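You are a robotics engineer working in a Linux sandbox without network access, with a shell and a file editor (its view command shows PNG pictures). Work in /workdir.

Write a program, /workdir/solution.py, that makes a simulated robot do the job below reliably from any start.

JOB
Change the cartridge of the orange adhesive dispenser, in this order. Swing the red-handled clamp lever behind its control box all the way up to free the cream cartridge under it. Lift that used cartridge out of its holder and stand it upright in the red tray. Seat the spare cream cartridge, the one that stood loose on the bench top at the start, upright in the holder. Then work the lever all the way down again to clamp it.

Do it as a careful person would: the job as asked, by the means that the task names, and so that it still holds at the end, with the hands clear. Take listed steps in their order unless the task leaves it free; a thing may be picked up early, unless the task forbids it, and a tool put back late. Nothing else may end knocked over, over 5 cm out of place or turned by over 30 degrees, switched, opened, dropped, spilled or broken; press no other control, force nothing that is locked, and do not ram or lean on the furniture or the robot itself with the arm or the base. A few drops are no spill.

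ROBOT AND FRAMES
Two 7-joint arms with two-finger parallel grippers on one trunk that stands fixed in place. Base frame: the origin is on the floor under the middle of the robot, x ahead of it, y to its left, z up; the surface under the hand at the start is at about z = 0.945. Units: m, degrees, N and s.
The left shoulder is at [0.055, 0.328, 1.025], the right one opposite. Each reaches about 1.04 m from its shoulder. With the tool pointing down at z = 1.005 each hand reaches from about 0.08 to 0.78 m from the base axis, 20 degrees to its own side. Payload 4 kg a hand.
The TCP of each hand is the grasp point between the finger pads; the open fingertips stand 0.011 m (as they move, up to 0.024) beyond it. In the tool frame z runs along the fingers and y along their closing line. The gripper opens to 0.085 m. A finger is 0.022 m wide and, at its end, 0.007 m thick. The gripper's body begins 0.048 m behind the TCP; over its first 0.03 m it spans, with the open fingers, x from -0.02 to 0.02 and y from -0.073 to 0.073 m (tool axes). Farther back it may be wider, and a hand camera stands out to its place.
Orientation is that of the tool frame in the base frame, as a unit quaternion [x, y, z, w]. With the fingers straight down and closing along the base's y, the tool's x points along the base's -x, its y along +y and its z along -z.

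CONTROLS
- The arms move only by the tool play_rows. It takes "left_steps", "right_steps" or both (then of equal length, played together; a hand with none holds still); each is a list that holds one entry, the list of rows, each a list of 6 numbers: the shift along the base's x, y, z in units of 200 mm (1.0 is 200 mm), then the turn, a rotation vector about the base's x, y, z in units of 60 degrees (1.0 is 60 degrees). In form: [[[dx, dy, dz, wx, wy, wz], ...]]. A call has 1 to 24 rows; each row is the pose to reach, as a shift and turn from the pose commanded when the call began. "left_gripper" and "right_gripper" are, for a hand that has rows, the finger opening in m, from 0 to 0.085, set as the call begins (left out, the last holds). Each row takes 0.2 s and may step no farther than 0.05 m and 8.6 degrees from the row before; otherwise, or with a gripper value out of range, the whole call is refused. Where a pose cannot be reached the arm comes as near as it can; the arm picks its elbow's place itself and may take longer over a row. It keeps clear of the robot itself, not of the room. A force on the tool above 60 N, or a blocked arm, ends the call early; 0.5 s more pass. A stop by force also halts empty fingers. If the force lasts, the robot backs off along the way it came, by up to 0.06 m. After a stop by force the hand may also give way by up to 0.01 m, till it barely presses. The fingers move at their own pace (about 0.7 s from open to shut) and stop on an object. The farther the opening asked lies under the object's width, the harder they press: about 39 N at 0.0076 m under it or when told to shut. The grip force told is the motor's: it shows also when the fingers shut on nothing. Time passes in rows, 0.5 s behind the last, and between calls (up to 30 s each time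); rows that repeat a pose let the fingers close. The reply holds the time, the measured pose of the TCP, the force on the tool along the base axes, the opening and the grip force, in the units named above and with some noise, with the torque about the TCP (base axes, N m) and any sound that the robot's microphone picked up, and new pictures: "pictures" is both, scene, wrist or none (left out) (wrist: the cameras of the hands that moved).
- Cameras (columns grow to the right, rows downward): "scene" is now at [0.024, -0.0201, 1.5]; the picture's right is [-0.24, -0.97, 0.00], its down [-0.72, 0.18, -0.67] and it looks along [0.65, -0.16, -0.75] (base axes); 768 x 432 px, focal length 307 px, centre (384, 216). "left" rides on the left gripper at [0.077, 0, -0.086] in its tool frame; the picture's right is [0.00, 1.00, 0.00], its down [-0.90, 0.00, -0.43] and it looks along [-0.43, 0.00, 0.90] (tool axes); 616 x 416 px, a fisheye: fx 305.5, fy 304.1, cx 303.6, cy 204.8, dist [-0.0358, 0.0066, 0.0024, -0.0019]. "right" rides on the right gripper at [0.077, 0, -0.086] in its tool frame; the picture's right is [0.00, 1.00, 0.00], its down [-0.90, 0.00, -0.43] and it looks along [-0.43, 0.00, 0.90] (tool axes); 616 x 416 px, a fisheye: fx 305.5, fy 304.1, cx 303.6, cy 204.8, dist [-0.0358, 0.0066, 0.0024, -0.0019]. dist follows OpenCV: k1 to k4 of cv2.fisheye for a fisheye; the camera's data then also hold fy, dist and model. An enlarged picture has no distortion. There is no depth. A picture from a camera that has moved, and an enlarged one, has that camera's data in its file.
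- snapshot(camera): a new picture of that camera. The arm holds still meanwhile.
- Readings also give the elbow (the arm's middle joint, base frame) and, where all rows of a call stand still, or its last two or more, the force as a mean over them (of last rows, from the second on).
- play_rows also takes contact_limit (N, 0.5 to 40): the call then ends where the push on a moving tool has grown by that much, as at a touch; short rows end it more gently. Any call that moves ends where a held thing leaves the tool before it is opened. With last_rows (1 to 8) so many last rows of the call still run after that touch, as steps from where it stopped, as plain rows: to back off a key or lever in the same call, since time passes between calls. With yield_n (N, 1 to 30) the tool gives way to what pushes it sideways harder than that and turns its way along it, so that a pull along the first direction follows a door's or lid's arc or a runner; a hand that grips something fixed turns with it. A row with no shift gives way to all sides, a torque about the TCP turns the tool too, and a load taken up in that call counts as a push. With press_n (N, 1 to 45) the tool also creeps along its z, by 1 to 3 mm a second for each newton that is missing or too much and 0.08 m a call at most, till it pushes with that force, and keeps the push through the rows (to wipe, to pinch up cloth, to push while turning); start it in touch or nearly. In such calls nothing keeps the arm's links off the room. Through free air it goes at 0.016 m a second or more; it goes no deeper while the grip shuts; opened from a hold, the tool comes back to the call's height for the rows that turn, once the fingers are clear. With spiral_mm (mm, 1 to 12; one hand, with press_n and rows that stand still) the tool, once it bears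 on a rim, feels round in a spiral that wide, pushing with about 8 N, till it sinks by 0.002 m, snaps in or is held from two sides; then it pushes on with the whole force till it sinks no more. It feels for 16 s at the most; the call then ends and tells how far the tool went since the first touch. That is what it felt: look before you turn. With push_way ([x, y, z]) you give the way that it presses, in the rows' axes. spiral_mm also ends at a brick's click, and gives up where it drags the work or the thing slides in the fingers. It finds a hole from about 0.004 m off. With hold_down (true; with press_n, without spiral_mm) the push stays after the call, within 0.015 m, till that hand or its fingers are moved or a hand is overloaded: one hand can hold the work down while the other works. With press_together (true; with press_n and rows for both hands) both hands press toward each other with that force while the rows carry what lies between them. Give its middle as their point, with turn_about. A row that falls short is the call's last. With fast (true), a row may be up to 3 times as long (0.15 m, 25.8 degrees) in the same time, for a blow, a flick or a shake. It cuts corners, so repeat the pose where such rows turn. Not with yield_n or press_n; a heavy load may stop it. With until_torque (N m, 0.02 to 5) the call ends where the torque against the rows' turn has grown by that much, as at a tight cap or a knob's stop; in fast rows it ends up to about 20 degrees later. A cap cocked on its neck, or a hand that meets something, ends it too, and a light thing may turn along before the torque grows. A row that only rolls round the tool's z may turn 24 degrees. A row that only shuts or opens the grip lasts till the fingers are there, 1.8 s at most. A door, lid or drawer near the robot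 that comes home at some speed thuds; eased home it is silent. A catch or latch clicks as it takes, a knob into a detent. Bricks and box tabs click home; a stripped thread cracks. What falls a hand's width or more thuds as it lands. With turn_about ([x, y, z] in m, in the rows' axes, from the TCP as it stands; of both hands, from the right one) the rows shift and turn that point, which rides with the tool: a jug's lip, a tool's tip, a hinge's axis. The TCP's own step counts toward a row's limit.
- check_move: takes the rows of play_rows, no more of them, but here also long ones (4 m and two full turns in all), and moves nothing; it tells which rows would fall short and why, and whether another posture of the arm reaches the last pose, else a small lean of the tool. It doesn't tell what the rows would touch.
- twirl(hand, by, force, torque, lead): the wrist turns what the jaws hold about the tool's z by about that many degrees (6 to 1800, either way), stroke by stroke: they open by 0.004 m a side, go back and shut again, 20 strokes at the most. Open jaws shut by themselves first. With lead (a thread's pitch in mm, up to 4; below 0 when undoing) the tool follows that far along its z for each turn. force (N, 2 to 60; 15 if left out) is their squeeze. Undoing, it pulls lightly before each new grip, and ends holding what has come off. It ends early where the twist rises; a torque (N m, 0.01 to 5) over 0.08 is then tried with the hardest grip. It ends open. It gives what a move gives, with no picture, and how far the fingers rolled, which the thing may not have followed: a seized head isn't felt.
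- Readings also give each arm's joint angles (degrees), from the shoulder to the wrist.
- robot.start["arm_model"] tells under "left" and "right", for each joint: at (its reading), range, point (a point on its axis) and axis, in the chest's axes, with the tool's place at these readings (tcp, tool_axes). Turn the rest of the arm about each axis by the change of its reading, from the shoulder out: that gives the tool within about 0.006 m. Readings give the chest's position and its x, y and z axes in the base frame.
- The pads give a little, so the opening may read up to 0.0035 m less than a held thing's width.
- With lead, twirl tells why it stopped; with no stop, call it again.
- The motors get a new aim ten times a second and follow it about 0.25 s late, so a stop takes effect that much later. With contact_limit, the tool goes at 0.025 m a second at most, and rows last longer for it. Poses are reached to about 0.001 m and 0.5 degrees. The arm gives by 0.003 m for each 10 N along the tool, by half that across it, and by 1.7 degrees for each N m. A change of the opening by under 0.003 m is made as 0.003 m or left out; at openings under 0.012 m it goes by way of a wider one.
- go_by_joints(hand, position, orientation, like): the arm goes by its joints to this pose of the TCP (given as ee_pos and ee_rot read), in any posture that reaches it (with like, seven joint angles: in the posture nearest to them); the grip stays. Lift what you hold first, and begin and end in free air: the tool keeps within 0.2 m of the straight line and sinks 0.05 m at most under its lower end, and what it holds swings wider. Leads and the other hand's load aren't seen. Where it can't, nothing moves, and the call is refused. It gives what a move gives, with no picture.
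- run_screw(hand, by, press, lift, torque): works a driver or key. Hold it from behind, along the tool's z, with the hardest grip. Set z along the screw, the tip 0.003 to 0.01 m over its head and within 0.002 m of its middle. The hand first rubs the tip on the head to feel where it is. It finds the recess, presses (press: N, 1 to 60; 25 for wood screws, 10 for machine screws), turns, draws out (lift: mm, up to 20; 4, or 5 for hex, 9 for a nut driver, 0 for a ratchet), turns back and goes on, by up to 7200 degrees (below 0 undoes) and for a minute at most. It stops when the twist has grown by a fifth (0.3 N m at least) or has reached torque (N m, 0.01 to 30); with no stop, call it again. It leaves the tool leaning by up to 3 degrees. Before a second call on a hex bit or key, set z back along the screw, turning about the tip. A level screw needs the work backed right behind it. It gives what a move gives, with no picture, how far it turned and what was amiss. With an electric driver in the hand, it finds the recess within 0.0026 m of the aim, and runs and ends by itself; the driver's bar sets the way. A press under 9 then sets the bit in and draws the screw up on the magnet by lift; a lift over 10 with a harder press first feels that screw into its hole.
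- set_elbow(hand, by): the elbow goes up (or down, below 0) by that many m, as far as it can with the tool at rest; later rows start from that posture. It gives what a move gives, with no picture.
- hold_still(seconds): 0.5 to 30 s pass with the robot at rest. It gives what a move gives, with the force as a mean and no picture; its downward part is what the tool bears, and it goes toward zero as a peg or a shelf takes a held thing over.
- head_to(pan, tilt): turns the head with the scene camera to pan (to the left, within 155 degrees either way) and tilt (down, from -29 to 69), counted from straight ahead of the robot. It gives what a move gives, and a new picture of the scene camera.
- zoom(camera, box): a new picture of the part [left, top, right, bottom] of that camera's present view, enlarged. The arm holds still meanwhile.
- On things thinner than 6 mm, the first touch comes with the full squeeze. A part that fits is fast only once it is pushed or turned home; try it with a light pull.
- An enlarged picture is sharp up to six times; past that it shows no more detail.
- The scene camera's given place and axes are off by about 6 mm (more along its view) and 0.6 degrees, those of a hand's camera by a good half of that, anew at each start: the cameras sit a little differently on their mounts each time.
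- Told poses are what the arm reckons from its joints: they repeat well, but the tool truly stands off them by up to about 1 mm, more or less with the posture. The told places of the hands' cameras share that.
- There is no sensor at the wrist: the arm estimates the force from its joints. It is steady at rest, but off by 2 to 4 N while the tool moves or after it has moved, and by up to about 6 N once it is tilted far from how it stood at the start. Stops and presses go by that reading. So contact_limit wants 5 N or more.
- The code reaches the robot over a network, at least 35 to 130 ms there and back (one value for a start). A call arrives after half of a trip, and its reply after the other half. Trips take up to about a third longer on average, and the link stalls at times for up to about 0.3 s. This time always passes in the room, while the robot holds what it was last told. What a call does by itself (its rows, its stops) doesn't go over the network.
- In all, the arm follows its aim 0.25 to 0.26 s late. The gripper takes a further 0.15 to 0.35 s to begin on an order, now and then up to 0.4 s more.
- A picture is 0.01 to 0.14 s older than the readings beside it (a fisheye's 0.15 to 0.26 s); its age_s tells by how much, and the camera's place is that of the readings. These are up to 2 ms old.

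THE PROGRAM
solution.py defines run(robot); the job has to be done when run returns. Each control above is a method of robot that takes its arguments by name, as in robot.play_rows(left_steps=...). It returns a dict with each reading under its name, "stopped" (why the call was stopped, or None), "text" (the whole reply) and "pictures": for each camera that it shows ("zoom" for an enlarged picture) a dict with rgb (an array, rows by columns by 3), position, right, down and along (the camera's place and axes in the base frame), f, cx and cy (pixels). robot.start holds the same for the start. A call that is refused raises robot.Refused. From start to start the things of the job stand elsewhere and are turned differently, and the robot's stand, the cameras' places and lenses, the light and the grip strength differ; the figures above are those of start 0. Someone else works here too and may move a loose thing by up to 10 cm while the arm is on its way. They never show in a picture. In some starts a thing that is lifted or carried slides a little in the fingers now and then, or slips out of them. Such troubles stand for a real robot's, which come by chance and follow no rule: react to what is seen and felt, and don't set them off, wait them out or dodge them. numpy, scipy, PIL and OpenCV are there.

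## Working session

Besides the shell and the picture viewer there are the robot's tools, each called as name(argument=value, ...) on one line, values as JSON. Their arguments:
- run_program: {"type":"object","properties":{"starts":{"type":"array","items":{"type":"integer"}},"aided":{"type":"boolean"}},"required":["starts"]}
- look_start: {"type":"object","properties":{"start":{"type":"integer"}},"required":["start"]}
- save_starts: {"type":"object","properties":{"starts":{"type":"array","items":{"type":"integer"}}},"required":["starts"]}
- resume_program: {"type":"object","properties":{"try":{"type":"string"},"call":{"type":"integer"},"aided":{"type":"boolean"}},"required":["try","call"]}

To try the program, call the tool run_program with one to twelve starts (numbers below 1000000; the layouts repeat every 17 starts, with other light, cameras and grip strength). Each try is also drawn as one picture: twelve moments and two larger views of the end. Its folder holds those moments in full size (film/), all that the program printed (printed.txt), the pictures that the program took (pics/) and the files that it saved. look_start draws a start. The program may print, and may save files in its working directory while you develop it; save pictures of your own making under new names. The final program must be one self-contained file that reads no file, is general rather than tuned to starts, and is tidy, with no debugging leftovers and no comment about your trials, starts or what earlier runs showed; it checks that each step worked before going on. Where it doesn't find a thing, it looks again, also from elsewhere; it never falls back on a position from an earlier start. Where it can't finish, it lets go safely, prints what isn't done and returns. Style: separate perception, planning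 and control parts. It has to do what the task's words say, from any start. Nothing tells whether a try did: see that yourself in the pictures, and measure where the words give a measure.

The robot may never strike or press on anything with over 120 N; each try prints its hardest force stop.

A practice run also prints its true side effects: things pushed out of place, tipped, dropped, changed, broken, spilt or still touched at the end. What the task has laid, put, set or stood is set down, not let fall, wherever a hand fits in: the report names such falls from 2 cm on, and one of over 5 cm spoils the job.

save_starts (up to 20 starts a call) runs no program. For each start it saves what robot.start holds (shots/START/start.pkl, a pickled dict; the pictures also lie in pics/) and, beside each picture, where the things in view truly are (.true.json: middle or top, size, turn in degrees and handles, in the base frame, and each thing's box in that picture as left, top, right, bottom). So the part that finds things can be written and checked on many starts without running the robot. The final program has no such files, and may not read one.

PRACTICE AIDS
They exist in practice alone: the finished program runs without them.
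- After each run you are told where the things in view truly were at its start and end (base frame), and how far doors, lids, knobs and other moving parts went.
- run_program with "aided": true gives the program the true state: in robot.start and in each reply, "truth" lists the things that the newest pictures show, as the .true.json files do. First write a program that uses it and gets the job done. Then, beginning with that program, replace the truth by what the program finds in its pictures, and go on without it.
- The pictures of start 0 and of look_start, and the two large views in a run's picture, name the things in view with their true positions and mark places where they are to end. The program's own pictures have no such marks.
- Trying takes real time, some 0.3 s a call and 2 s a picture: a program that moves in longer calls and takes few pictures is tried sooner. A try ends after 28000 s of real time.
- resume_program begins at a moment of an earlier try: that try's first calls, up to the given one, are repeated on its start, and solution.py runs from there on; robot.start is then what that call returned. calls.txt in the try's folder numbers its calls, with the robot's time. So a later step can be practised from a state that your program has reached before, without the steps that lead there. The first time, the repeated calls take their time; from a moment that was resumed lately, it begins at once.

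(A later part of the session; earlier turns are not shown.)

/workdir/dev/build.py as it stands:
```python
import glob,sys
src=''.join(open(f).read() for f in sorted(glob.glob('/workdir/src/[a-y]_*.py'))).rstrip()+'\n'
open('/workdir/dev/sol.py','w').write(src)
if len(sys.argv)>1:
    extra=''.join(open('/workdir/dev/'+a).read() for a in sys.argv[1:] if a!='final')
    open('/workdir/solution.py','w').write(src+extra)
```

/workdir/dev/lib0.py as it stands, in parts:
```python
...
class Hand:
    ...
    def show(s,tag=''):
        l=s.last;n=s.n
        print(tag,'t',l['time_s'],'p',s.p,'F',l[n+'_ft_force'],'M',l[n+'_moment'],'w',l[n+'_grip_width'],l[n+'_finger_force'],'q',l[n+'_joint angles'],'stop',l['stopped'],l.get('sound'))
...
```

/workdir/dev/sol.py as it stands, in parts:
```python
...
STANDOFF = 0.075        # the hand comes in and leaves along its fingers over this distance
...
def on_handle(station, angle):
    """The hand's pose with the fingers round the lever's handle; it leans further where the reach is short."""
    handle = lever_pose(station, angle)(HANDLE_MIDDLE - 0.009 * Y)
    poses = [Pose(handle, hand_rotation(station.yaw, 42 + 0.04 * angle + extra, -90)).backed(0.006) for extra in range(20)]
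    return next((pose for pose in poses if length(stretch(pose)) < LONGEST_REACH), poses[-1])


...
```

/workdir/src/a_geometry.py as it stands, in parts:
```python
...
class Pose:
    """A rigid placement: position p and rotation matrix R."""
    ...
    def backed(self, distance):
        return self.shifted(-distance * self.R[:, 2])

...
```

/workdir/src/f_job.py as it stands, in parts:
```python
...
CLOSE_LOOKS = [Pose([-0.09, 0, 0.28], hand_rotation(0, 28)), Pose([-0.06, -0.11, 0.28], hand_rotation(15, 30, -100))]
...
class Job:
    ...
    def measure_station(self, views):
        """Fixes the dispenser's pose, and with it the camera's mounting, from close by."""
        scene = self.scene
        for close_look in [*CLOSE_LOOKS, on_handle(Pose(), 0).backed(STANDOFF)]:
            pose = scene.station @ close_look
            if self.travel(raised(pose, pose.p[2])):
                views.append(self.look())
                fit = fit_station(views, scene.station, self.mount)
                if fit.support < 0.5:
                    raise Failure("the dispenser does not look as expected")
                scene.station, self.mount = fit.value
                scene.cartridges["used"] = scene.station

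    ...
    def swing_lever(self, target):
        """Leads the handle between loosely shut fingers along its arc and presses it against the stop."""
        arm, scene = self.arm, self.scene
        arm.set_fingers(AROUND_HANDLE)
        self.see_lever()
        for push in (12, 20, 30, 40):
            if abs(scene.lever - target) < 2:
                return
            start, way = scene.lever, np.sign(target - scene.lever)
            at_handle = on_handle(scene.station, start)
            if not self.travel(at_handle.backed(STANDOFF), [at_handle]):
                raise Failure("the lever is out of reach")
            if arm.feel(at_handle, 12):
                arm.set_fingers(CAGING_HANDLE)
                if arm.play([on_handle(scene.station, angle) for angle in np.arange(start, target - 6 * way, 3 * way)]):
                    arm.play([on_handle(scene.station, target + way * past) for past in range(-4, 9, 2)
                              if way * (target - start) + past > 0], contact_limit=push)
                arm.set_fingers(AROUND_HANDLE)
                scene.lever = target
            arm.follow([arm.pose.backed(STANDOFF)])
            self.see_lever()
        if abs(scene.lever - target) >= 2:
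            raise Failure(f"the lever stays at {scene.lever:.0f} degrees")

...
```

```bash
cd /workdir; wc -l src/*; cut -c1-190 runs/007_start2/out.txt | sed 's/ F\[/F[/; s/, /,/g'
```

```text
  150 src/a_geometry.py
   72 src/b_shapes.py
  405 src/c_perception.py
  172 src/d_planning.py
   96 src/e_control.py
  301 src/f_job.py
 1196 total
   play t3.2 n0  p[0.3738,-0.3349,1.1293]F[0.4,0.2,0.3] w0.0851/0.1 q[-109,-21,-77,90,-21,95,-149]  
   play t4.3 n3  p[0.374,-0.3355,1.2191]F[1.0,-0.3,-0.1] w0.0851/0.1 q[-116,-19,-80,72,-20,110,-151]  
   go_b t20.0 n0  p[0.3599,-0.2203,1.2106]F[1.6,-0.2,0.5] w0.0851/0.1 q[31,-5,5,82,6,95,145]  
   play t21.1 n3  p[0.4005,-0.1793,1.2191]F[0.0,-1.4,0.0] w0.0851/0.1 q[34,-4,-1,83,14,85,141]  
  look 0 [ 0.4003 -0.1796  1.2192] a[ -2. -22.  -5.]  | T [([0.71,-0.07,0.953],0),([0.414,-0.148,0.932],0)]
   play t24.1 n6  p[0.3992,0.001,1.2208]F[0.0,-1.0,0.1] w0.0851/0.1 q[49,15,-12,62,23,94,119]  
  look 1 [ 0.3993 -0.0001  1.2204] a[ -2. -22.  -5.]  | T [([0.71,-0.07,0.953],0),([0.414,-0.148,0.932],0)]
find_loose_things
   play t28.8 n6  p[0.3166,0.1279,1.2031]F[2.4,-0.6,0.8] w0.0851/0.1 q[60,36,-1,26,0,118,139]  
  look 2 [0.3167 0.1277 1.2035] a[ 0.  0. 20.]  | T [([0.71,-0.07,0.953],0),([0.414,-0.148,0.932],0)]
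   update_tray True 0.1s [0.316 0.179 0.86 ]
   loose_cartridges [(array([ 0.411,-0.148, 0.934]),0)] 0.1s 
   loose_cartridges [(array([ 0.41 ,-0.146, 0.934]),0)] 0.3s 
measure_station
   play t34.3 n11  p[0.6189,-0.0656,1.1619]F[0.2,0.4,1.5] w0.0851/0.1 q[37,25,8,60,11,71,148]  
   play t35.8 n1  p[0.6182,-0.0689,1.1599]F[0.5,1.0,1.1] w0.0851/0.0 q[37,25,8,61,11,71,148]  
  look 3 [ 0.6181 -0.0689  1.16  ] a[ -0. -28.  -0.]  | T [([0.71,-0.07,0.953],0),([0.414,-0.148,0.932],0)]
   play t41.0 n15  p[0.647,-0.1773,1.1599]F[0.3,1.0,0.3] w0.0851/0.1 q[28,19,22,71,-11,62,88]  
  look 4 [ 0.647  -0.1767  1.159 ] a[  8. -29. -85.]  | T [([0.71,-0.07,0.953],0),([0.414,-0.148,0.932],0)]
   play t45.0 n6  p[0.5761,-0.1197,1.0956]F[-0.4,-0.7,2.1] w0.0851/0.1 q[102,27,84,119,44,2,14]  
  look 5 [ 0.5763 -0.1199  1.0956] a[ -0. -61. -90.]  | T [([0.71,-0.07,0.953],0),([0.414,-0.148,0.932],0)]
swing_lever 100
   play t48.3 n2 {'right_gripper': 0.045} p[0.5763,-0.1199,1.0956]F[-0.7,-0.7,2.0] w0.0452/0.0 q[102,27,84,119,44,2,14]  
   play t49.9 n4  p[0.5941,-0.1202,1.1145]F[0.1,0.2,1.2] w0.0452/0.0 q[64,14,40,96,16,37,53]  
  look 6 [ 0.5939 -0.1202  1.1142] a[  0. -42. -90.]  | T [([0.71,-0.07,0.953],0),([0.414,-0.148,0.932],0)]
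   lever -0.1504987475700954
   play t52.0 n1  p[0.5951,-0.1199,1.1142]F[-0.1,0.1,1.2] w0.0452/0.1 q[64,14,40,96,16,37,53]  
   play t55.5 n15 {'contact_limit': 12} p[0.644,-0.1198,1.0573]F[-0.1,0.5,0.8] w0.0452/0.1 q[54,22,35,95,9,28,58]  
   play t57.1 n2 {'right_gripper': 0.023} p[0.644,-0.1199,1.0571]F[0.1,0.0,0.8] w0.0232/0.1 q[55,22,36,96,9,27,57]  
   play t61.7 n20  p[0.7064,-0.12,1.1733]F[-1.6,-0.3,0.7] w0.0236/0.2 q[45,24,32,70,2,46,69]  
   play t64.7 n12  p[0.7882,-0.1196,1.1944]F[-0.4,1.0,1.2] w0.0232/0.1 q[34,35,28,50,-3,54,73]  
   play t67.0 n7 {'contact_limit': 12} p[0.8173,-0.1182,1.1848]F[-1.7,0.0,-0.8] w0.0236/1.4 q[30,40,26,42,-6,57,74] stopped in row 7 (right hand): the force on the tool changed by
   play t68.6 n2 {'right_gripper': 0.045} p[0.8172,-0.1187,1.1866]F[0.2,-0.2,2.4] w0.0448/0.1 q[30,40,26,41,-6,57,74]  
   play t69.9 n3  p[0.7638,-0.1191,1.2389]F[0.6,0.7,1.5] w0.0448/0.1 q[34,32,27,45,-2,61,73]  
   play t70.8 n1  p[0.7513,-0.1199,1.2444]F[0.3,-0.1,1.2] w0.0448/0.0 q[36,30,27,48,-1,60,73]  
  look 7 [ 0.7517 -0.1199  1.245 ] a[  0. -46. -90.]  | T [([0.71,-0.07,0.952],0),([0.414,-0.148,0.932],0)]
   lever 99.85386691272149
pick used
   play t73.6 n2 {'right_gripper': 0.08} p[0.7517,-0.1199,1.2449]F[-0.1,1.2,1.6] w0.0802/0.1 q[36,30,27,48,-1,60,73]  
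   play t78.7 n20  p[0.6289,-0.0971,1.2145]F[1.0,0.1,0.6] w0.0802/0.2 q[29,34,7,32,4,96,157]  
   play t80.3 n5  p[0.6852,-0.0705,1.0614]F[0.6,-0.1,0.5] w0.0802/0.1 q[30,39,9,51,3,72,155]  
  look 8 [ 0.6849 -0.0703  1.061 ] a[  0. -20.   0.]  | T [([0.71,-0.07,0.952],0),([0.414,-0.148,0.932],0)]
   update_cartridge True 0.1s {'used': ([0.7103,-0.0699,0.9521],0,0),'spare': ([0.4106,-0.1479,0.9337],0,-23)}
   play t82.6 n1  p[0.6849,-0.0703,1.061]F[1.1,-0.2,0.0] w0.0802/0.1 q[30,39,9,51,3,72,156]  
   play t86.2 n15 {'contact_limit': 10} p[0.7102,-0.0696,0.9908]F[-0.2,-0.1,1.7] w0.0802/0.1 q[29,44,10,54,1,64,156]  
  look 9 [ 0.71   -0.0694  0.9907] a[  0. -20.   0.]  | T [([0.71,-0.07,0.952],0),([0.414,-0.148,0.932],0)]
   play t90.0 n2 {'right_gripper': 0.0} p[0.7101,-0.0696,0.9898]F[-0.1,-0.9,1.0] w0.0559/22.2 q[30,44,10,54,1,64,156]  
   play t93.8 n9 {'contact_limit': 25} p[0.7104,-0.0703,1.0334]F[1.0,0.3,-4.2] w0.0559/22.8 q[29,43,9,48,2,70,157]  
   play t94.6 n1  p[0.7098,-0.0694,1.0504]F[0.4,-0.5,-3.0] w0.0559/22.4 q[29,43,9,45,2,74,157]  
  look 10 [ 0.7102 -0.0694  1.0506] a[  0. -20.   0.] | held [ 0.0371 -0.0002  0.1038] tilt 0.3 | T [([0.71,-0.07,1.013],0),([0.414,-0.148,0.932],0)]
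put used
   play t102.0 n20  p[0.3164,0.1788,1.1846]F[0.7,0.3,-3.8] w0.0559/22.9 q[74,29,5,46,14,94,128]  
   play t103.6 n5  p[0.3154,0.18,1.0356]F[0.4,0.9,-3.0] w0.0559/23.2 q[75,28,5,75,15,66,120]  
  look 11 [0.3155 0.18   1.0354] a[  6. -19.  16.] | held [ 0.0365 -0.0002  0.104 ] tilt 0.0 | T [([0.316,0.18,0.998],0),([0.414,-0.148,0.932],0)]
   update_tray True 0.0s [0.319 0.179 0.86 ]
   play t105.8 n1  p[0.3186,0.1785,1.0343]F[0.2,0.5,-4.3] w0.0559/23.2 q[74,28,5,75,15,66,121]  
   play t109.5 n15 {'contact_limit': 8} p[0.3193,0.1792,0.9736]F[-0.8,0.4,-1.7] w0.0559/23.3 q[74,31,4,82,17,57,117] stopped in row 15 (right hand): the force on the tool changed 
  look 12 [0.3188 0.1792 0.9737] a[  5. -19.  16.] | held [ 0.0367 -0.0005  0.1039] tilt 0.0 | T [([0.319,0.179,0.937],0),([0.414,-0.148,0.932],0)]
let_go
   play t112.1 n2 {'right_gripper': 0.08} p[0.3188,0.1793,0.9738]F[0.3,0.5,1.3] w0.0809/0.1 q[74,31,4,82,17,57,117]  
   play t113.3 n3  p[0.2942,0.1725,1.0442]F[1.4,0.3,0.1] w0.0809/0.1 q[76,26,3,76,17,68,117]  
  look 13 [0.2945 0.1721 1.0441] a[  5. -19.  16.]  | T [([0.319,0.179,0.936],0),([0.414,-0.148,0.932],0)]
   update_cartridge True 0.1s {'used': ([0.3192,0.1793,0.936],0,16),'spare': ([0.4106,-0.1479,0.9337],0,-23)}
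pick spare
   play t115.6 n2 {'right_gripper': 0.08} p[0.2945,0.1721,1.0441]F[1.0,-0.2,0.5] w0.0809/0.1 q[76,26,3,76,17,68,117]  
   play t119.6 n14  p[0.3875,-0.1382,1.0428]F[-0.4,0.0,1.8] w0.0809/0.0 q[58,4,15,107,19,62,106]  
  look 14 [ 0.3873 -0.1381  1.043 ] a[ -7. -18. -22.]  | T [([0.319,0.179,0.936],0),([0.414,-0.148,0.932],0)]
   update_cartridge True 0.1s {'used': ([0.3192,0.1793,0.936],0,16),'spare': ([0.414,-0.1479,0.9322],0,-22)}
   play t122.1 n1  p[0.3903,-0.1373,1.0407]F[-0.1,-0.1,1.2] w0.0809/0.0 q[58,5,15,106,20,62,106]  
   play t125.7 n15 {'contact_limit': 10} p[0.4139,-0.1485,0.9708]F[0.2,-0.6,3.1] w0.0809/0.0 q[58,10,20,114,19,47,107]  
  look 15 [ 0.4138 -0.1486  0.9708] a[ -7. -19. -22.]  | T [([0.319,0.179,0.936],0),([0.414,-0.148,0.932],0)]
   play t129.0 n2 {'right_gripper': 0.0} p[0.4139,-0.1482,0.971]F[-1.2,-0.3,4.0] w0.0559/23.0 q[58,10,20,114,19,47,107]  
   play t132.6 n9 {'contact_limit': 25} p[0.4142,-0.1476,1.0126]F[0.3,-0.3,-3.0] w0.0559/22.7 q[58,8,19,109,18,56,110]  
   play t133.3 n1  p[0.4135,-0.1482,1.0311]F[1.3,0.2,-3.2] w0.0559/22.6 q[57,6,18,106,18,59,111]  
  look 16 [ 0.4136 -0.1483  1.0311] a[ -8. -18. -22.] | held [ 0.0384 -0.0006  0.1052] tilt 0.7 | T [([0.319,0.179,0.936],0),([0.413,-0.149,0.992],1)]
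put spare
   play t141.2 n18  p[0.7101,-0.0703,1.0511]F[0.1,0.0,-2.1] w0.0559/23.0 q[32,43,17,46,-5,72,160]  
  look 17 [ 0.7104 -0.0703  1.0506] a[  1. -20.  -0.] | held [ 0.0387 -0.0009  0.1051] tilt 0.2 | T [([0.319,0.179,0.936],0),([0.71,-0.07,1.012],0)]
   play t143.4 n1  p[0.7104,-0.0703,1.0506]F[0.3,0.4,-3.3] w0.0559/22.6 q[32,43,17,46,-5,73,160]  
   play t147.1 n15 {'contact_limit': 8} p[0.7111,-0.0698,0.9912]F[0.9,-0.2,-1.1] w0.0559/22.7 q[33,44,18,55,-6,63,160] stopped in row 15 (right hand): the force on the tool change
  look 18 [ 0.7104 -0.0699  0.9914] a[  0. -20.   0.] | held [ 0.0387 -0.0006  0.1049] tilt 0.2 | T [([0.319,0.179,0.936],0),([0.71,-0.07,0.953],0)]
let_go
   play t150.2 n2 {'right_gripper': 0.08} p[0.7106,-0.0697,0.9913]F[0.2,-0.3,1.3] w0.0809/0.3 q[33,44,18,56,-6,63,160]  
   play t151.4 n3  p[0.6839,-0.07,1.062]F[0.6,-0.2,0.2] w0.0809/0.1 q[34,39,17,52,-4,71,159]  
  look 19 [ 0.6841 -0.0702  1.0612] a[  0. -20.   0.]  | T [([0.319,0.179,0.936],0),([0.71,-0.07,0.952],0)]
   update_cartridge True 0.1s {'used': ([0.3192,0.1793,0.936],0,16),'spare': ([0.7107,-0.07,0.9521],0,0)}
swing_lever 0
   play t154.4 n2 {'right_gripper': 0.045} p[0.684,-0.0702,1.0612]F[0.7,-0.2,0.3] w0.0448/0.1 q[34,39,17,52,-4,71,159]  
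   play t159.3 n20  p[0.7267,-0.1163,1.245]F[-0.3,0.0,1.4] w0.0448/0.0 q[38,31,33,45,-7,68,92]  
   play t160.7 n4  p[0.7512,-0.1196,1.2457]F[0.5,-1.0,0.8] w0.0448/0.0 q[40,31,37,48,-8,60,75]  
  look 20 [ 0.7512 -0.1197  1.2459] a[ -0. -46. -91.]  | T [([0.319,0.179,0.936],0),([0.71,-0.07,0.952],0)]
   lever 99.96361067417931
   play t162.8 n1  p[0.7512,-0.1208,1.245]F[-0.6,0.9,1.6] w0.0448/0.0 q[40,31,36,49,-8,60,76]  
   play t166.5 n15 {'contact_limit': 12} p[0.8046,-0.1196,1.1928]F[0.7,1.2,1.6] w0.0448/0.0 q[35,38,34,46,-11,55,77]  
   play t168.0 n2 {'right_gripper': 0.023} p[0.8046,-0.1196,1.1926]F[0.7,1.2,1.5] w0.0224/0.1 q[35,38,34,46,-11,55,77]  
   play t172.6 n20  p[0.6806,-0.1201,1.1515]F[-0.1,-0.1,1.1] w0.0228/1.1 q[53,23,40,79,0,41,69]  
   play t175.6 n12  p[0.6454,-0.1205,1.0748]F[-1.2,-0.2,0.7] w0.0232/1.4 q[59,23,43,94,3,30,64]  
   play t177.7 n7 {'contact_limit': 12} p[0.6501,-0.1197,1.048]F[4.0,0.5,11.7] w0.0247/4.8 q[56,24,40,96,1,25,65]  
   play t180.1 n2 {'right_gripper': 0.045} p[0.6507,-0.1193,1.0487]F[-0.5,0.0,2.2] w0.0448/0.1 q[56,24,40,96,1,26,65]  
   play t181.4 n3  p[0.5958,-0.1205,1.0953]F[1.6,0.4,0.4] w0.0448/0.0 q[68,16,47,98,10,34,57]  
   play t182.2 n1  p[0.6004,-0.1193,1.1047]F[0.4,-0.1,0.1] w0.0448/0.1 q[68,16,47,97,11,34,57]  
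   play t183.1 n1  p[0.5947,-0.1203,1.1139]F[-0.2,2.1,1.3] w0.0448/0.1 q[69,15,47,96,12,36,56]  
  look 21 [ 0.5948 -0.1202  1.1137] a[ -0. -42. -90.]  | T [([0.319,0.179,0.936],0),([0.71,-0.07,0.952],0)]
   lever -0.1865550995623798
check_tray
   play t189.1 n20  p[0.3063,0.1141,1.1847]F[2.6,-1.0,1.4] w0.0448/0.1 q[66,30,14,40,-8,110,143]  
  look 22 [0.3066 0.114  1.1847] a[-0.  0. 20.]  | T [([0.319,0.179,0.936],0),([0.71,-0.07,0.952],0)]
   update_tray True 0.0s [0.319 0.179 0.86 ]
   update_cartridge True 0.1s {'used': ([0.3191,0.1791,0.9367],0,16),'spare': ([0.7107,-0.07,0.9521],0,0)}
withdraw
free_hand
   play t193.8 n10  p[0.3597,-0.2189,1.2097]F[0.4,1.4,-0.4] w0.0448/0.0 q[55,-5,25,82,9,96,142]  
>>> The cartridge is changed and clamped.
```

```bash
cd /workdir/src; python - <<'E'
s=open('f_job.py').read()
s=s.replace('''        for close_look in [*CLOSE_LOOKS, on_handle(Pose(), 0).backed(STANDOFF)]:
            pose = scene.station @ close_look
''','''        for pose in [*(scene.station @ look for look in CLOSE_LOOKS), on_handle(scene.station, 0).backed(STANDOFF)]:
''').replace("(12, 20, 30, 40)","(10, 20, 30, 40)")
open('f_job.py','w').write(s)
E
cd ../dev; python build.py dbg.py
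cat > show.sh <<'E'
#!/bin/bash
# show.sh run [from-pattern] [lines]
f=/workdir/runs/$1/out.txt
if [ -n "$2" ]; then n=$(grep -n -m1 -E "$2" $f | cut -d: -f1); n=$((n>${4:-4}?n-${4:-4}:1)); else n=1; fi
tail -n +$n $f | head -n ${3:-60} | sed 's/, /,/g; s/  */ /g; s/array//g; s/ q\[[^]]*\]//; s/stopped in row/stop/; s/(right hand): the force on the tool changed.*//' | cut -c1-230
E
chmod +x show.sh
```

```text
(no output)
```

run_program(starts=[6,8,1,14,9,10], aided=true)

```text
start 6: the program ran to its end; ended at 194 s after 129 calls; force stops 0; side effects: none; picture: runs/008_start6/film.png
truly, at the start (base frame, m): adhesive coupling lever middle [0.644, -0.083, 1.05], turned to 100.1 degrees (shut 0.0, open 103.0); adhesive cartridge middle [0.66, -0.07, 0.953], turned -90.0 degrees; hold tray top [0.33, 0.213, 0.864], turned 52.0 degrees; adhesive cartridge middle [0.284, -0.099, 0.932], turned 45.0 degrees; adhesive holder top [0.66, -0.07, 0.88], turned -90.0 degrees; curing plate heat dial middle [0.309, -0.33, 0.902], turned to -0.0 degrees (shut 0.0, open 180.0); parts tray middle [0.33, 0.213, 0.88], turned 52.0 degrees; adhesive dispenser dose button middle [0.42, -0.125, 0.915], slid to -0.0 (shut 0.0, open 0.005); adhesive turntable middle [0.56, 0.12, 0.929], turned to 0.0 degrees (shut 0.0, open 360.0); adhesive dispenser power switch middle [0.419, -0.045, 0.908], turned to 90.0 degrees (shut 0.0, open 90.0); pleating machine crank middle [0.53, 0.665, 1.026], turned to 0.0 degrees (shut 0.0, open 360.0); pleat pack middle [0.491, -0.641, 0.915], turned 90.0 degrees; filter end cap middle [0.321, -0.64, 0.867], turned 90.0 degrees; pleating roller carriage middle [0.53, 0.68, 0.938], slid to -0.0 (shut 0.0, open 0.012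); pleating roller middle [0.53, 0.68, 0.938], turned to 0.0 degrees (shut 0.0, open 360.0)
truly, at the end (base frame, m): adhesive coupling lever middle [0.644, -0.083, 1.05], turned to 100.1 degrees (shut 0.0, open 103.0); adhesive cartridge middle [0.331, 0.214, 0.936], turned -68.0 degrees; hold tray top [0.33, 0.213, 0.864], turned 52.0 degrees; adhesive cartridge middle [0.661, -0.071, 0.952], turned 0.0 degrees; adhesive holder top [0.66, -0.07, 0.88], turned -90.0 degrees; adhesive dispenser dose button middle [0.42, -0.125, 0.915], slid to -0.0 (shut 0.0, open 0.005); curing plate heat dial middle [0.309, -0.33, 0.902], turned to -0.0 degrees (shut 0.0, open 180.0); adhesive dispenser power switch middle [0.419, -0.045, 0.908], turned to 90.0 degrees (shut 0.0, open 90.0); pleating machine crank middle [0.53, 0.665, 1.026], turned to 0.0 degrees (shut 0.0, open 360.0)
truly, parts that move: adhesive coupling lever turns from 0 (shut) to 103 (open) degrees: 100.1 at the start, -0 to 100.1 on the way, 100.1 at the end; curing plate heat dial turns from 0 (shut) to 180 (open) degrees: -0 at the start, -0 to -0 on the way, -0 at the end; adhesive dispenser dose button slides from 0 (shut) to 5 (open) mm: -0 at the start, -0 to -0 on the way, -0 at the end; adhesive turntable turns from 0 (shut) to 360 (open) degrees: 0 at the start, 0 to 0 on the way, 0 at the end; adhesive dispenser power switch turns from 0 (shut) to 90 (open) degrees: 90 at the start, 90 to 90 on the way, 90 at the end; pleating machine crank turns from 0 (shut) to 360 (open) degrees: 0 at the start, 0 to 0 on the way, 0 at the end; pleating roller carriage slides from 0 (shut) to 12 (open) mm: -0 at the start, -0 to -0 on the way, -0 at the end; pleating roller turns from 0 (shut) to 360 (open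) degrees: 0 at the start, 0 to 0 on the way, 0 at the end
The cartridge is changed and clamped.

start 8: the program ran to its end; ended at 189 s after 129 calls; force stops 0; side effects: none; picture: runs/008_start8/film.png
truly, at the start (base frame, m): adhesive coupling lever middle [0.644, -0.083, 1.05], turned to 100.1 degrees (shut 0.0, open 103.0); adhesive cartridge middle [0.66, -0.07, 0.953], turned -90.0 degrees; hold tray top [0.364, 0.308, 0.864], turned -66.0 degrees; adhesive cartridge middle [0.22, -0.107, 0.932], turned 177.0 degrees; adhesive holder top [0.66, -0.07, 0.88], turned -90.0 degrees; curing plate heat dial middle [0.309, -0.33, 0.902], turned to -0.0 degrees (shut 0.0, open 180.0); parts tray middle [0.364, 0.308, 0.88], turned -66.0 degrees; adhesive dispenser dose button middle [0.42, -0.125, 0.915], slid to -0.0 (shut 0.0, open 0.005); adhesive turntable middle [0.56, 0.12, 0.929], turned to 0.0 degrees (shut 0.0, open 360.0); adhesive dispenser power switch middle [0.419, -0.045, 0.908], turned to 90.0 degrees (shut 0.0, open 90.0); pleating machine crank middle [0.53, 0.665, 1.026], turned to 0.0 degrees (shut 0.0, open 360.0); filter end cap middle [0.29, -0.6, 0.867], turned 90.0 degrees; pleat pack middle [0.491, -0.641, 0.915], turned 90.0 degrees; pleating roller carriage middle [0.53, 0.68, 0.938], slid to -0.0 (shut 0.0, open 0.012); pleating roller middle [0.53, 0.68, 0.938], turned to 0.0 degrees (shut 0.0, open 360.0)
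truly, at the end (base frame, m): adhesive coupling lever middle [0.644, -0.083, 1.05], turned to 100.1 degrees (shut 0.0, open 103.0); adhesive cartridge middle [0.372, 0.311, 0.936], turned -66.0 degrees; hold tray top [0.364, 0.308, 0.864], turned -66.0 degrees; adhesive cartridge middle [0.66, -0.07, 0.952], turned 180.0 degrees; adhesive holder top [0.66, -0.07, 0.88], turned -90.0 degrees; adhesive dispenser dose button middle [0.42, -0.125, 0.915], slid to -0.0 (shut 0.0, open 0.005); curing plate heat dial middle [0.309, -0.33, 0.902], turned to -0.0 degrees (shut 0.0, open 180.0); adhesive dispenser power switch middle [0.419, -0.045, 0.908], turned to 90.0 degrees (shut 0.0, open 90.0); pleating machine crank middle [0.53, 0.665, 1.026], turned to 0.0 degrees (shut 0.0, open 360.0)
truly, parts that move: adhesive coupling lever turns from 0 (shut) to 103 (open) degrees: 100.1 at the start, -0 to 100.1 on the way, 100.1 at the end; curing plate heat dial turns from 0 (shut) to 180 (open) degrees: -0 at the start, -0 to -0 on the way, -0 at the end; adhesive dispenser dose button slides from 0 (shut) to 5 (open) mm: -0 at the start, -0 to -0 on the way, -0 at the end; adhesive turntable turns from 0 (shut) to 360 (open) degrees: 0 at the start, 0 to 0 on the way, 0 at the end; adhesive dispenser power switch turns from 0 (shut) to 90 (open) degrees: 90 at the start, 90 to 90 on the way, 90 at the end; pleating machine crank turns from 0 (shut) to 360 (open) degrees: 0 at the start, 0 to 0 on the way, 0 at the end; pleating roller carriage slides from 0 (shut) to 12 (open) mm: -0 at the start, -0 to -0 on the way, -0 at the end; pleating roller turns from 0 (shut) to 360 (open) degrees: 0 at the start, 0 to 0 on the way, 0 at the end
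The cartridge is changed and clamped.

start 1: the program ran to its end; ended at 196 s after 129 calls; force stops 0; side effects: none; picture: runs/008_start1/film.png
truly, at the start (base frame, m): adhesive coupling lever middle [0.644, -0.083, 1.05], turned to 100.1 degrees (shut 0.0, open 103.0); adhesive cartridge middle [0.66, -0.07, 0.953], turned -90.0 degrees; hold tray top [0.376, 0.28, 0.864], turned 160.0 degrees; adhesive cartridge middle [0.215, -0.108, 0.932], turned 39.0 degrees; adhesive holder top [0.66, -0.07, 0.88], turned -90.0 degrees; curing plate heat dial middle [0.309, -0.33, 0.902], turned to -0.0 degrees (shut 0.0, open 180.0); parts tray middle [0.376, 0.28, 0.88], turned 160.0 degrees; adhesive dispenser dose button middle [0.42, -0.125, 0.915], slid to -0.0 (shut 0.0, open 0.005); adhesive turntable middle [0.56, 0.12, 0.929], turned to 0.0 degrees (shut 0.0, open 360.0); adhesive dispenser power switch middle [0.419, -0.045, 0.908], turned to 90.0 degrees (shut 0.0, open 90.0); pleating machine crank middle [0.53, 0.665, 1.026], turned to 0.0 degrees (shut 0.0, open 360.0); pleat pack middle [0.491, -0.641, 0.915], turned 90.0 degrees; pleating roller carriage middle [0.53, 0.68, 0.938], slid to -0.0 (shut 0.0, open 0.012); pleating roller middle [0.53, 0.68, 0.938], turned to 0.0 degrees (shut 0.0, open 360.0); filter end cap middle [0.238, -0.64, 0.867], turned 90.0 degrees
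truly, at the end (base frame, m): adhesive coupling lever middle [0.644, -0.083, 1.05], turned to 100.1 degrees (shut 0.0, open 103.0); adhesive cartridge middle [0.375, 0.281, 0.936], turned -71.0 degrees; hold tray top [0.376, 0.28, 0.864], turned 160.0 degrees; adhesive cartridge middle [0.661, -0.07, 0.952], turned 0.0 degrees; adhesive holder top [0.66, -0.07, 0.88], turned -90.0 degrees; adhesive dispenser dose button middle [0.42, -0.125, 0.915], slid to -0.0 (shut 0.0, open 0.005); curing plate heat dial middle [0.309, -0.33, 0.902], turned to -0.0 degrees (shut 0.0, open 180.0); adhesive dispenser power switch middle [0.419, -0.045, 0.908], turned to 90.0 degrees (shut 0.0, open 90.0); pleating machine crank middle [0.53, 0.665, 1.026], turned to 0.0 degrees (shut 0.0, open 360.0)
truly, parts that move: adhesive coupling lever turns from 0 (shut) to 103 (open) degrees: 100.1 at the start, -0 to 100.1 on the way, 100.1 at the end; curing plate heat dial turns from 0 (shut) to 180 (open) degrees: -0 at the start, -0 to -0 on the way, -0 at the end; adhesive dispenser dose button slides from 0 (shut) to 5 (open) mm: -0 at the start, -0 to -0 on the way, -0 at the end; adhesive turntable turns from 0 (shut) to 360 (open) degrees: 0 at the start, 0 to 0 on the way, 0 at the end; adhesive dispenser power switch turns from 0 (shut) to 90 (open) degrees: 90 at the start, 90 to 90 on the way, 90 at the end; pleating machine crank turns from 0 (shut) to 360 (open) degrees: 0 at the start, 0 to 0 on the way, 0 at the end; pleating roller carriage slides from 0 (shut) to 12 (open) mm: -0 at the start, -0 to -0 on the way, -0 at the end; pleating roller turns from 0 (shut) to 360 (open) degrees: 0 at the start, 0 to 0 on the way, 0 at the end
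The cartridge is changed and clamped.

start 14: the program ran to its end; ended at 175 s after 137 calls; force stops 0; side effects: none; picture: runs/008_start14/film.png
truly, at the start (base frame, m): adhesive coupling lever middle [0.694, -0.083, 1.05], turned to 100.1 degrees (shut 0.0, open 103.0); adhesive cartridge middle [0.71, -0.07, 0.953], turned -90.0 degrees; hold tray top [0.297, 0.006, 0.864], turned 11.0 degrees; adhesive cartridge middle [0.383, -0.164, 0.932], turned -144.0 degrees; adhesive holder top [0.71, -0.07, 0.88], turned -90.0 degrees; curing plate heat dial middle [0.359, -0.33, 0.902], turned to -0.0 degrees (shut 0.0, open 180.0); adhesive dispenser dose button middle [0.47, -0.125, 0.915], slid to -0.0 (shut 0.0, open 0.005); adhesive dispenser power switch middle [0.469, -0.045, 0.908], turned to 90.0 degrees (shut 0.0, open 90.0); adhesive turntable middle [0.61, 0.12, 0.929], turned to 0.0 degrees (shut 0.0, open 360.0); pleating machine crank middle [0.58, 0.665, 1.026], turned to 0.0 degrees (shut 0.0, open 360.0); pleat pack middle [0.541, -0.641, 0.915], turned 90.0 degrees; filter end cap middle [0.28, -0.64, 0.867], turned 90.0 degrees; parts tray middle [0.297, 0.006, 0.88], turned 11.0 degrees; pleating roller middle [0.58, 0.68, 0.938], turned to 0.0 degrees (shut 0.0, open 360.0); pleating roller carriage middle [0.58, 0.68, 0.938], slid to -0.0 (shut 0.0, open 0.012)
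truly, at the end (base frame, m): adhesive coupling lever middle [0.694, -0.083, 1.05], turned to 100.1 degrees (shut 0.0, open 103.0); adhesive cartridge middle [0.297, 0.007, 0.936], turned -79.0 degrees; hold tray top [0.297, 0.006, 0.864], turned 11.0 degrees; adhesive cartridge middle [0.71, -0.07, 0.952], turned 180.0 degrees; adhesive holder top [0.71, -0.07, 0.88], turned -90.0 degrees; curing plate heat dial middle [0.359, -0.33, 0.902], turned to -0.0 degrees (shut 0.0, open 180.0); adhesive dispenser dose button middle [0.47, -0.125, 0.915], slid to -0.0 (shut 0.0, open 0.005); adhesive dispenser power switch middle [0.469, -0.045, 0.908], turned to 90.0 degrees (shut 0.0, open 90.0); parts tray middle [0.297, 0.006, 0.88], turned 11.0 degrees; pleating machine crank middle [0.58, 0.665, 1.026], turned to 0.0 degrees (shut 0.0, open 360.0)
truly, parts that move: adhesive coupling lever turns from 0 (shut) to 103 (open) degrees: 100.1 at the start, -0 to 100.1 on the way, 100.1 at the end; curing plate heat dial turns from 0 (shut) to 180 (open) degrees: -0 at the start, -0 to -0 on the way, -0 at the end; adhesive dispenser dose button slides from 0 (shut) to 5 (open) mm: -0 at the start, -0 to -0 on the way, -0 at the end; adhesive dispenser power switch turns from 0 (shut) to 90 (open) degrees: 90 at the start, 90 to 90 on the way, 90 at the end; adhesive turntable turns from 0 (shut) to 360 (open) degrees: 0 at the start, 0 to 0 on the way, 0 at the end; pleating machine crank turns from 0 (shut) to 360 (open) degrees: 0 at the start, 0 to 0 on the way, 0 at the end; pleating roller turns from 0 (shut) to 360 (open) degrees: 0 at the start, 0 to 0 on the way, 0 at the end; pleating roller carriage slides from 0 (shut) to 12 (open) mm: -0 at the start, -0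 to -0 on the way, -0 at the end
The cartridge is changed and clamped.

start 9: the program ran to its end; ended at 185 s after 130 calls; force stops 0; side effects: none; picture: runs/008_start9/film.png
truly, at the start (base frame, m): adhesive coupling lever middle [0.694, -0.033, 1.05], turned to 100.1 degrees (shut 0.0, open 103.0); adhesive cartridge middle [0.71, -0.02, 0.953], turned -90.0 degrees; hold tray top [0.366, 0.206, 0.864], turned 42.0 degrees; adhesive cartridge middle [0.322, -0.067, 0.932], turned -81.0 degrees; curing plate heat dial middle [0.359, -0.28, 0.902], turned to -0.0 degrees (shut 0.0, open 180.0); parts tray middle [0.366, 0.206, 0.88], turned 42.0 degrees; adhesive dispenser dose button middle [0.47, -0.075, 0.915], slid to -0.0 (shut 0.0, open 0.005); adhesive turntable middle [0.61, 0.17, 0.929], turned to 0.0 degrees (shut 0.0, open 360.0); pleat pack middle [0.541, -0.591, 0.915], turned 90.0 degrees; filter end cap middle [0.304, -0.59, 0.867], turned 90.0 degrees; adhesive dispenser power switch middle [0.469, 0.005, 0.908], turned to 90.0 degrees (shut 0.0, open 90.0); pleating machine crank middle [0.58, 0.715, 1.026], turned to 0.0 degrees (shut 0.0, open 360.0)
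truly, at the end (base frame, m): adhesive coupling lever middle [0.694, -0.033, 1.05], turned to 100.1 degrees (shut 0.0, open 103.0); adhesive cartridge middle [0.367, 0.206, 0.936], turned -68.0 degrees; hold tray top [0.366, 0.206, 0.864], turned 42.0 degrees; adhesive cartridge middle [0.711, -0.02, 0.952], turned -90.0 degrees; curing plate heat dial middle [0.359, -0.28, 0.902], turned to -0.0 degrees (shut 0.0, open 180.0); adhesive dispenser dose button middle [0.47, -0.075, 0.915], slid to -0.0 (shut 0.0, open 0.005); adhesive dispenser power switch middle [0.469, 0.005, 0.908], turned to 90.0 degrees (shut 0.0, open 90.0)
truly, parts that move: adhesive coupling lever turns from 0 (shut) to 103 (open) degrees: 100.1 at the start, -0 to 100.1 on the way, 100.1 at the end; curing plate heat dial turns from 0 (shut) to 180 (open) degrees: -0 at the start, -0 to -0 on the way, -0 at the end; adhesive dispenser dose button slides from 0 (shut) to 5 (open) mm: -0 at the start, -0 to -0 on the way, -0 at the end; adhesive turntable turns from 0 (shut) to 360 (open) degrees: 0 at the start, 0 to 0 on the way, 0 at the end; adhesive dispenser power switch turns from 0 (shut) to 90 (open) degrees: 90 at the start, 90 to 90 on the way, 90 at the end; pleating machine crank turns from 0 (shut) to 360 (open) degrees: 0 at the start, 0 to 0 on the way, 0 at the end
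The cartridge is changed and clamped.

start 10: the program ran to its end; ended at 196 s after 130 calls; force stops 0; side effects: none; picture: runs/008_start10/film.png
truly, at the start (base frame, m): adhesive coupling lever middle [0.644, -0.033, 1.05], turned to 100.1 degrees (shut 0.0, open 103.0); adhesive cartridge middle [0.66, -0.02, 0.953], turned -90.0 degrees; hold tray top [0.287, 0.298, 0.864], turned 64.0 degrees; adhesive cartridge middle [0.215, -0.05, 0.932], turned -147.0 degrees; adhesive holder top [0.66, -0.02, 0.88], turned -90.0 degrees; curing plate heat dial middle [0.309, -0.28, 0.902], turned to -0.0 degrees (shut 0.0, open 180.0); parts tray middle [0.287, 0.298, 0.88], turned 64.0 degrees; adhesive turntable middle [0.56, 0.17, 0.929], turned to 0.0 degrees (shut 0.0, open 360.0); adhesive dispenser dose button middle [0.42, -0.075, 0.915], slid to -0.0 (shut 0.0, open 0.005); pleat pack middle [0.491, -0.591, 0.915], turned 90.0 degrees; filter end cap middle [0.345, -0.59, 0.867], turned 90.0 degrees; adhesive dispenser power switch middle [0.419, 0.005, 0.908], turned to 90.0 degrees (shut 0.0, open 90.0); pleating machine crank middle [0.53, 0.715, 1.026], turned to 0.0 degrees (shut 0.0, open 360.0)
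truly, at the end (base frame, m): adhesive coupling lever middle [0.644, -0.033, 1.05], turned to 100.1 degrees (shut 0.0, open 103.0); adhesive cartridge middle [0.287, 0.299, 0.936], turned -67.0 degrees; hold tray top [0.287, 0.298, 0.864], turned 64.0 degrees; adhesive cartridge middle [0.66, -0.02, 0.952], turned 180.0 degrees; adhesive holder top [0.66, -0.02, 0.88], turned -90.0 degrees; curing plate heat dial middle [0.309, -0.28, 0.902], turned to -0.0 degrees (shut 0.0, open 180.0); adhesive dispenser dose button middle [0.42, -0.075, 0.915], slid to -0.0 (shut 0.0, open 0.005); adhesive dispenser power switch middle [0.419, 0.005, 0.908], turned to 90.0 degrees (shut 0.0, open 90.0); pleating machine crank middle [0.53, 0.715, 1.026], turned to 0.0 degrees (shut 0.0, open 360.0)
truly, parts that move: adhesive coupling lever turns from 0 (shut) to 103 (open) degrees: 100.1 at the start, -0 to 100.1 on the way, 100.1 at the end; curing plate heat dial turns from 0 (shut) to 180 (open) degrees: -0 at the start, -0 to -0 on the way, -0 at the end; adhesive turntable turns from 0 (shut) to 360 (open) degrees: 0 at the start, 0 to 0 on the way, 0 at the end; adhesive dispenser dose button slides from 0 (shut) to 5 (open) mm: -0 at the start, -0 to -0 on the way, -0 at the end; adhesive dispenser power switch turns from 0 (shut) to 90 (open) degrees: 90 at the start, 90 to 90 on the way, 90 at the end; pleating machine crank turns from 0 (shut) to 360 (open) degrees: 0 at the start, 0 to 0 on the way, 0 at the end
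The cartridge is changed and clamped.
```

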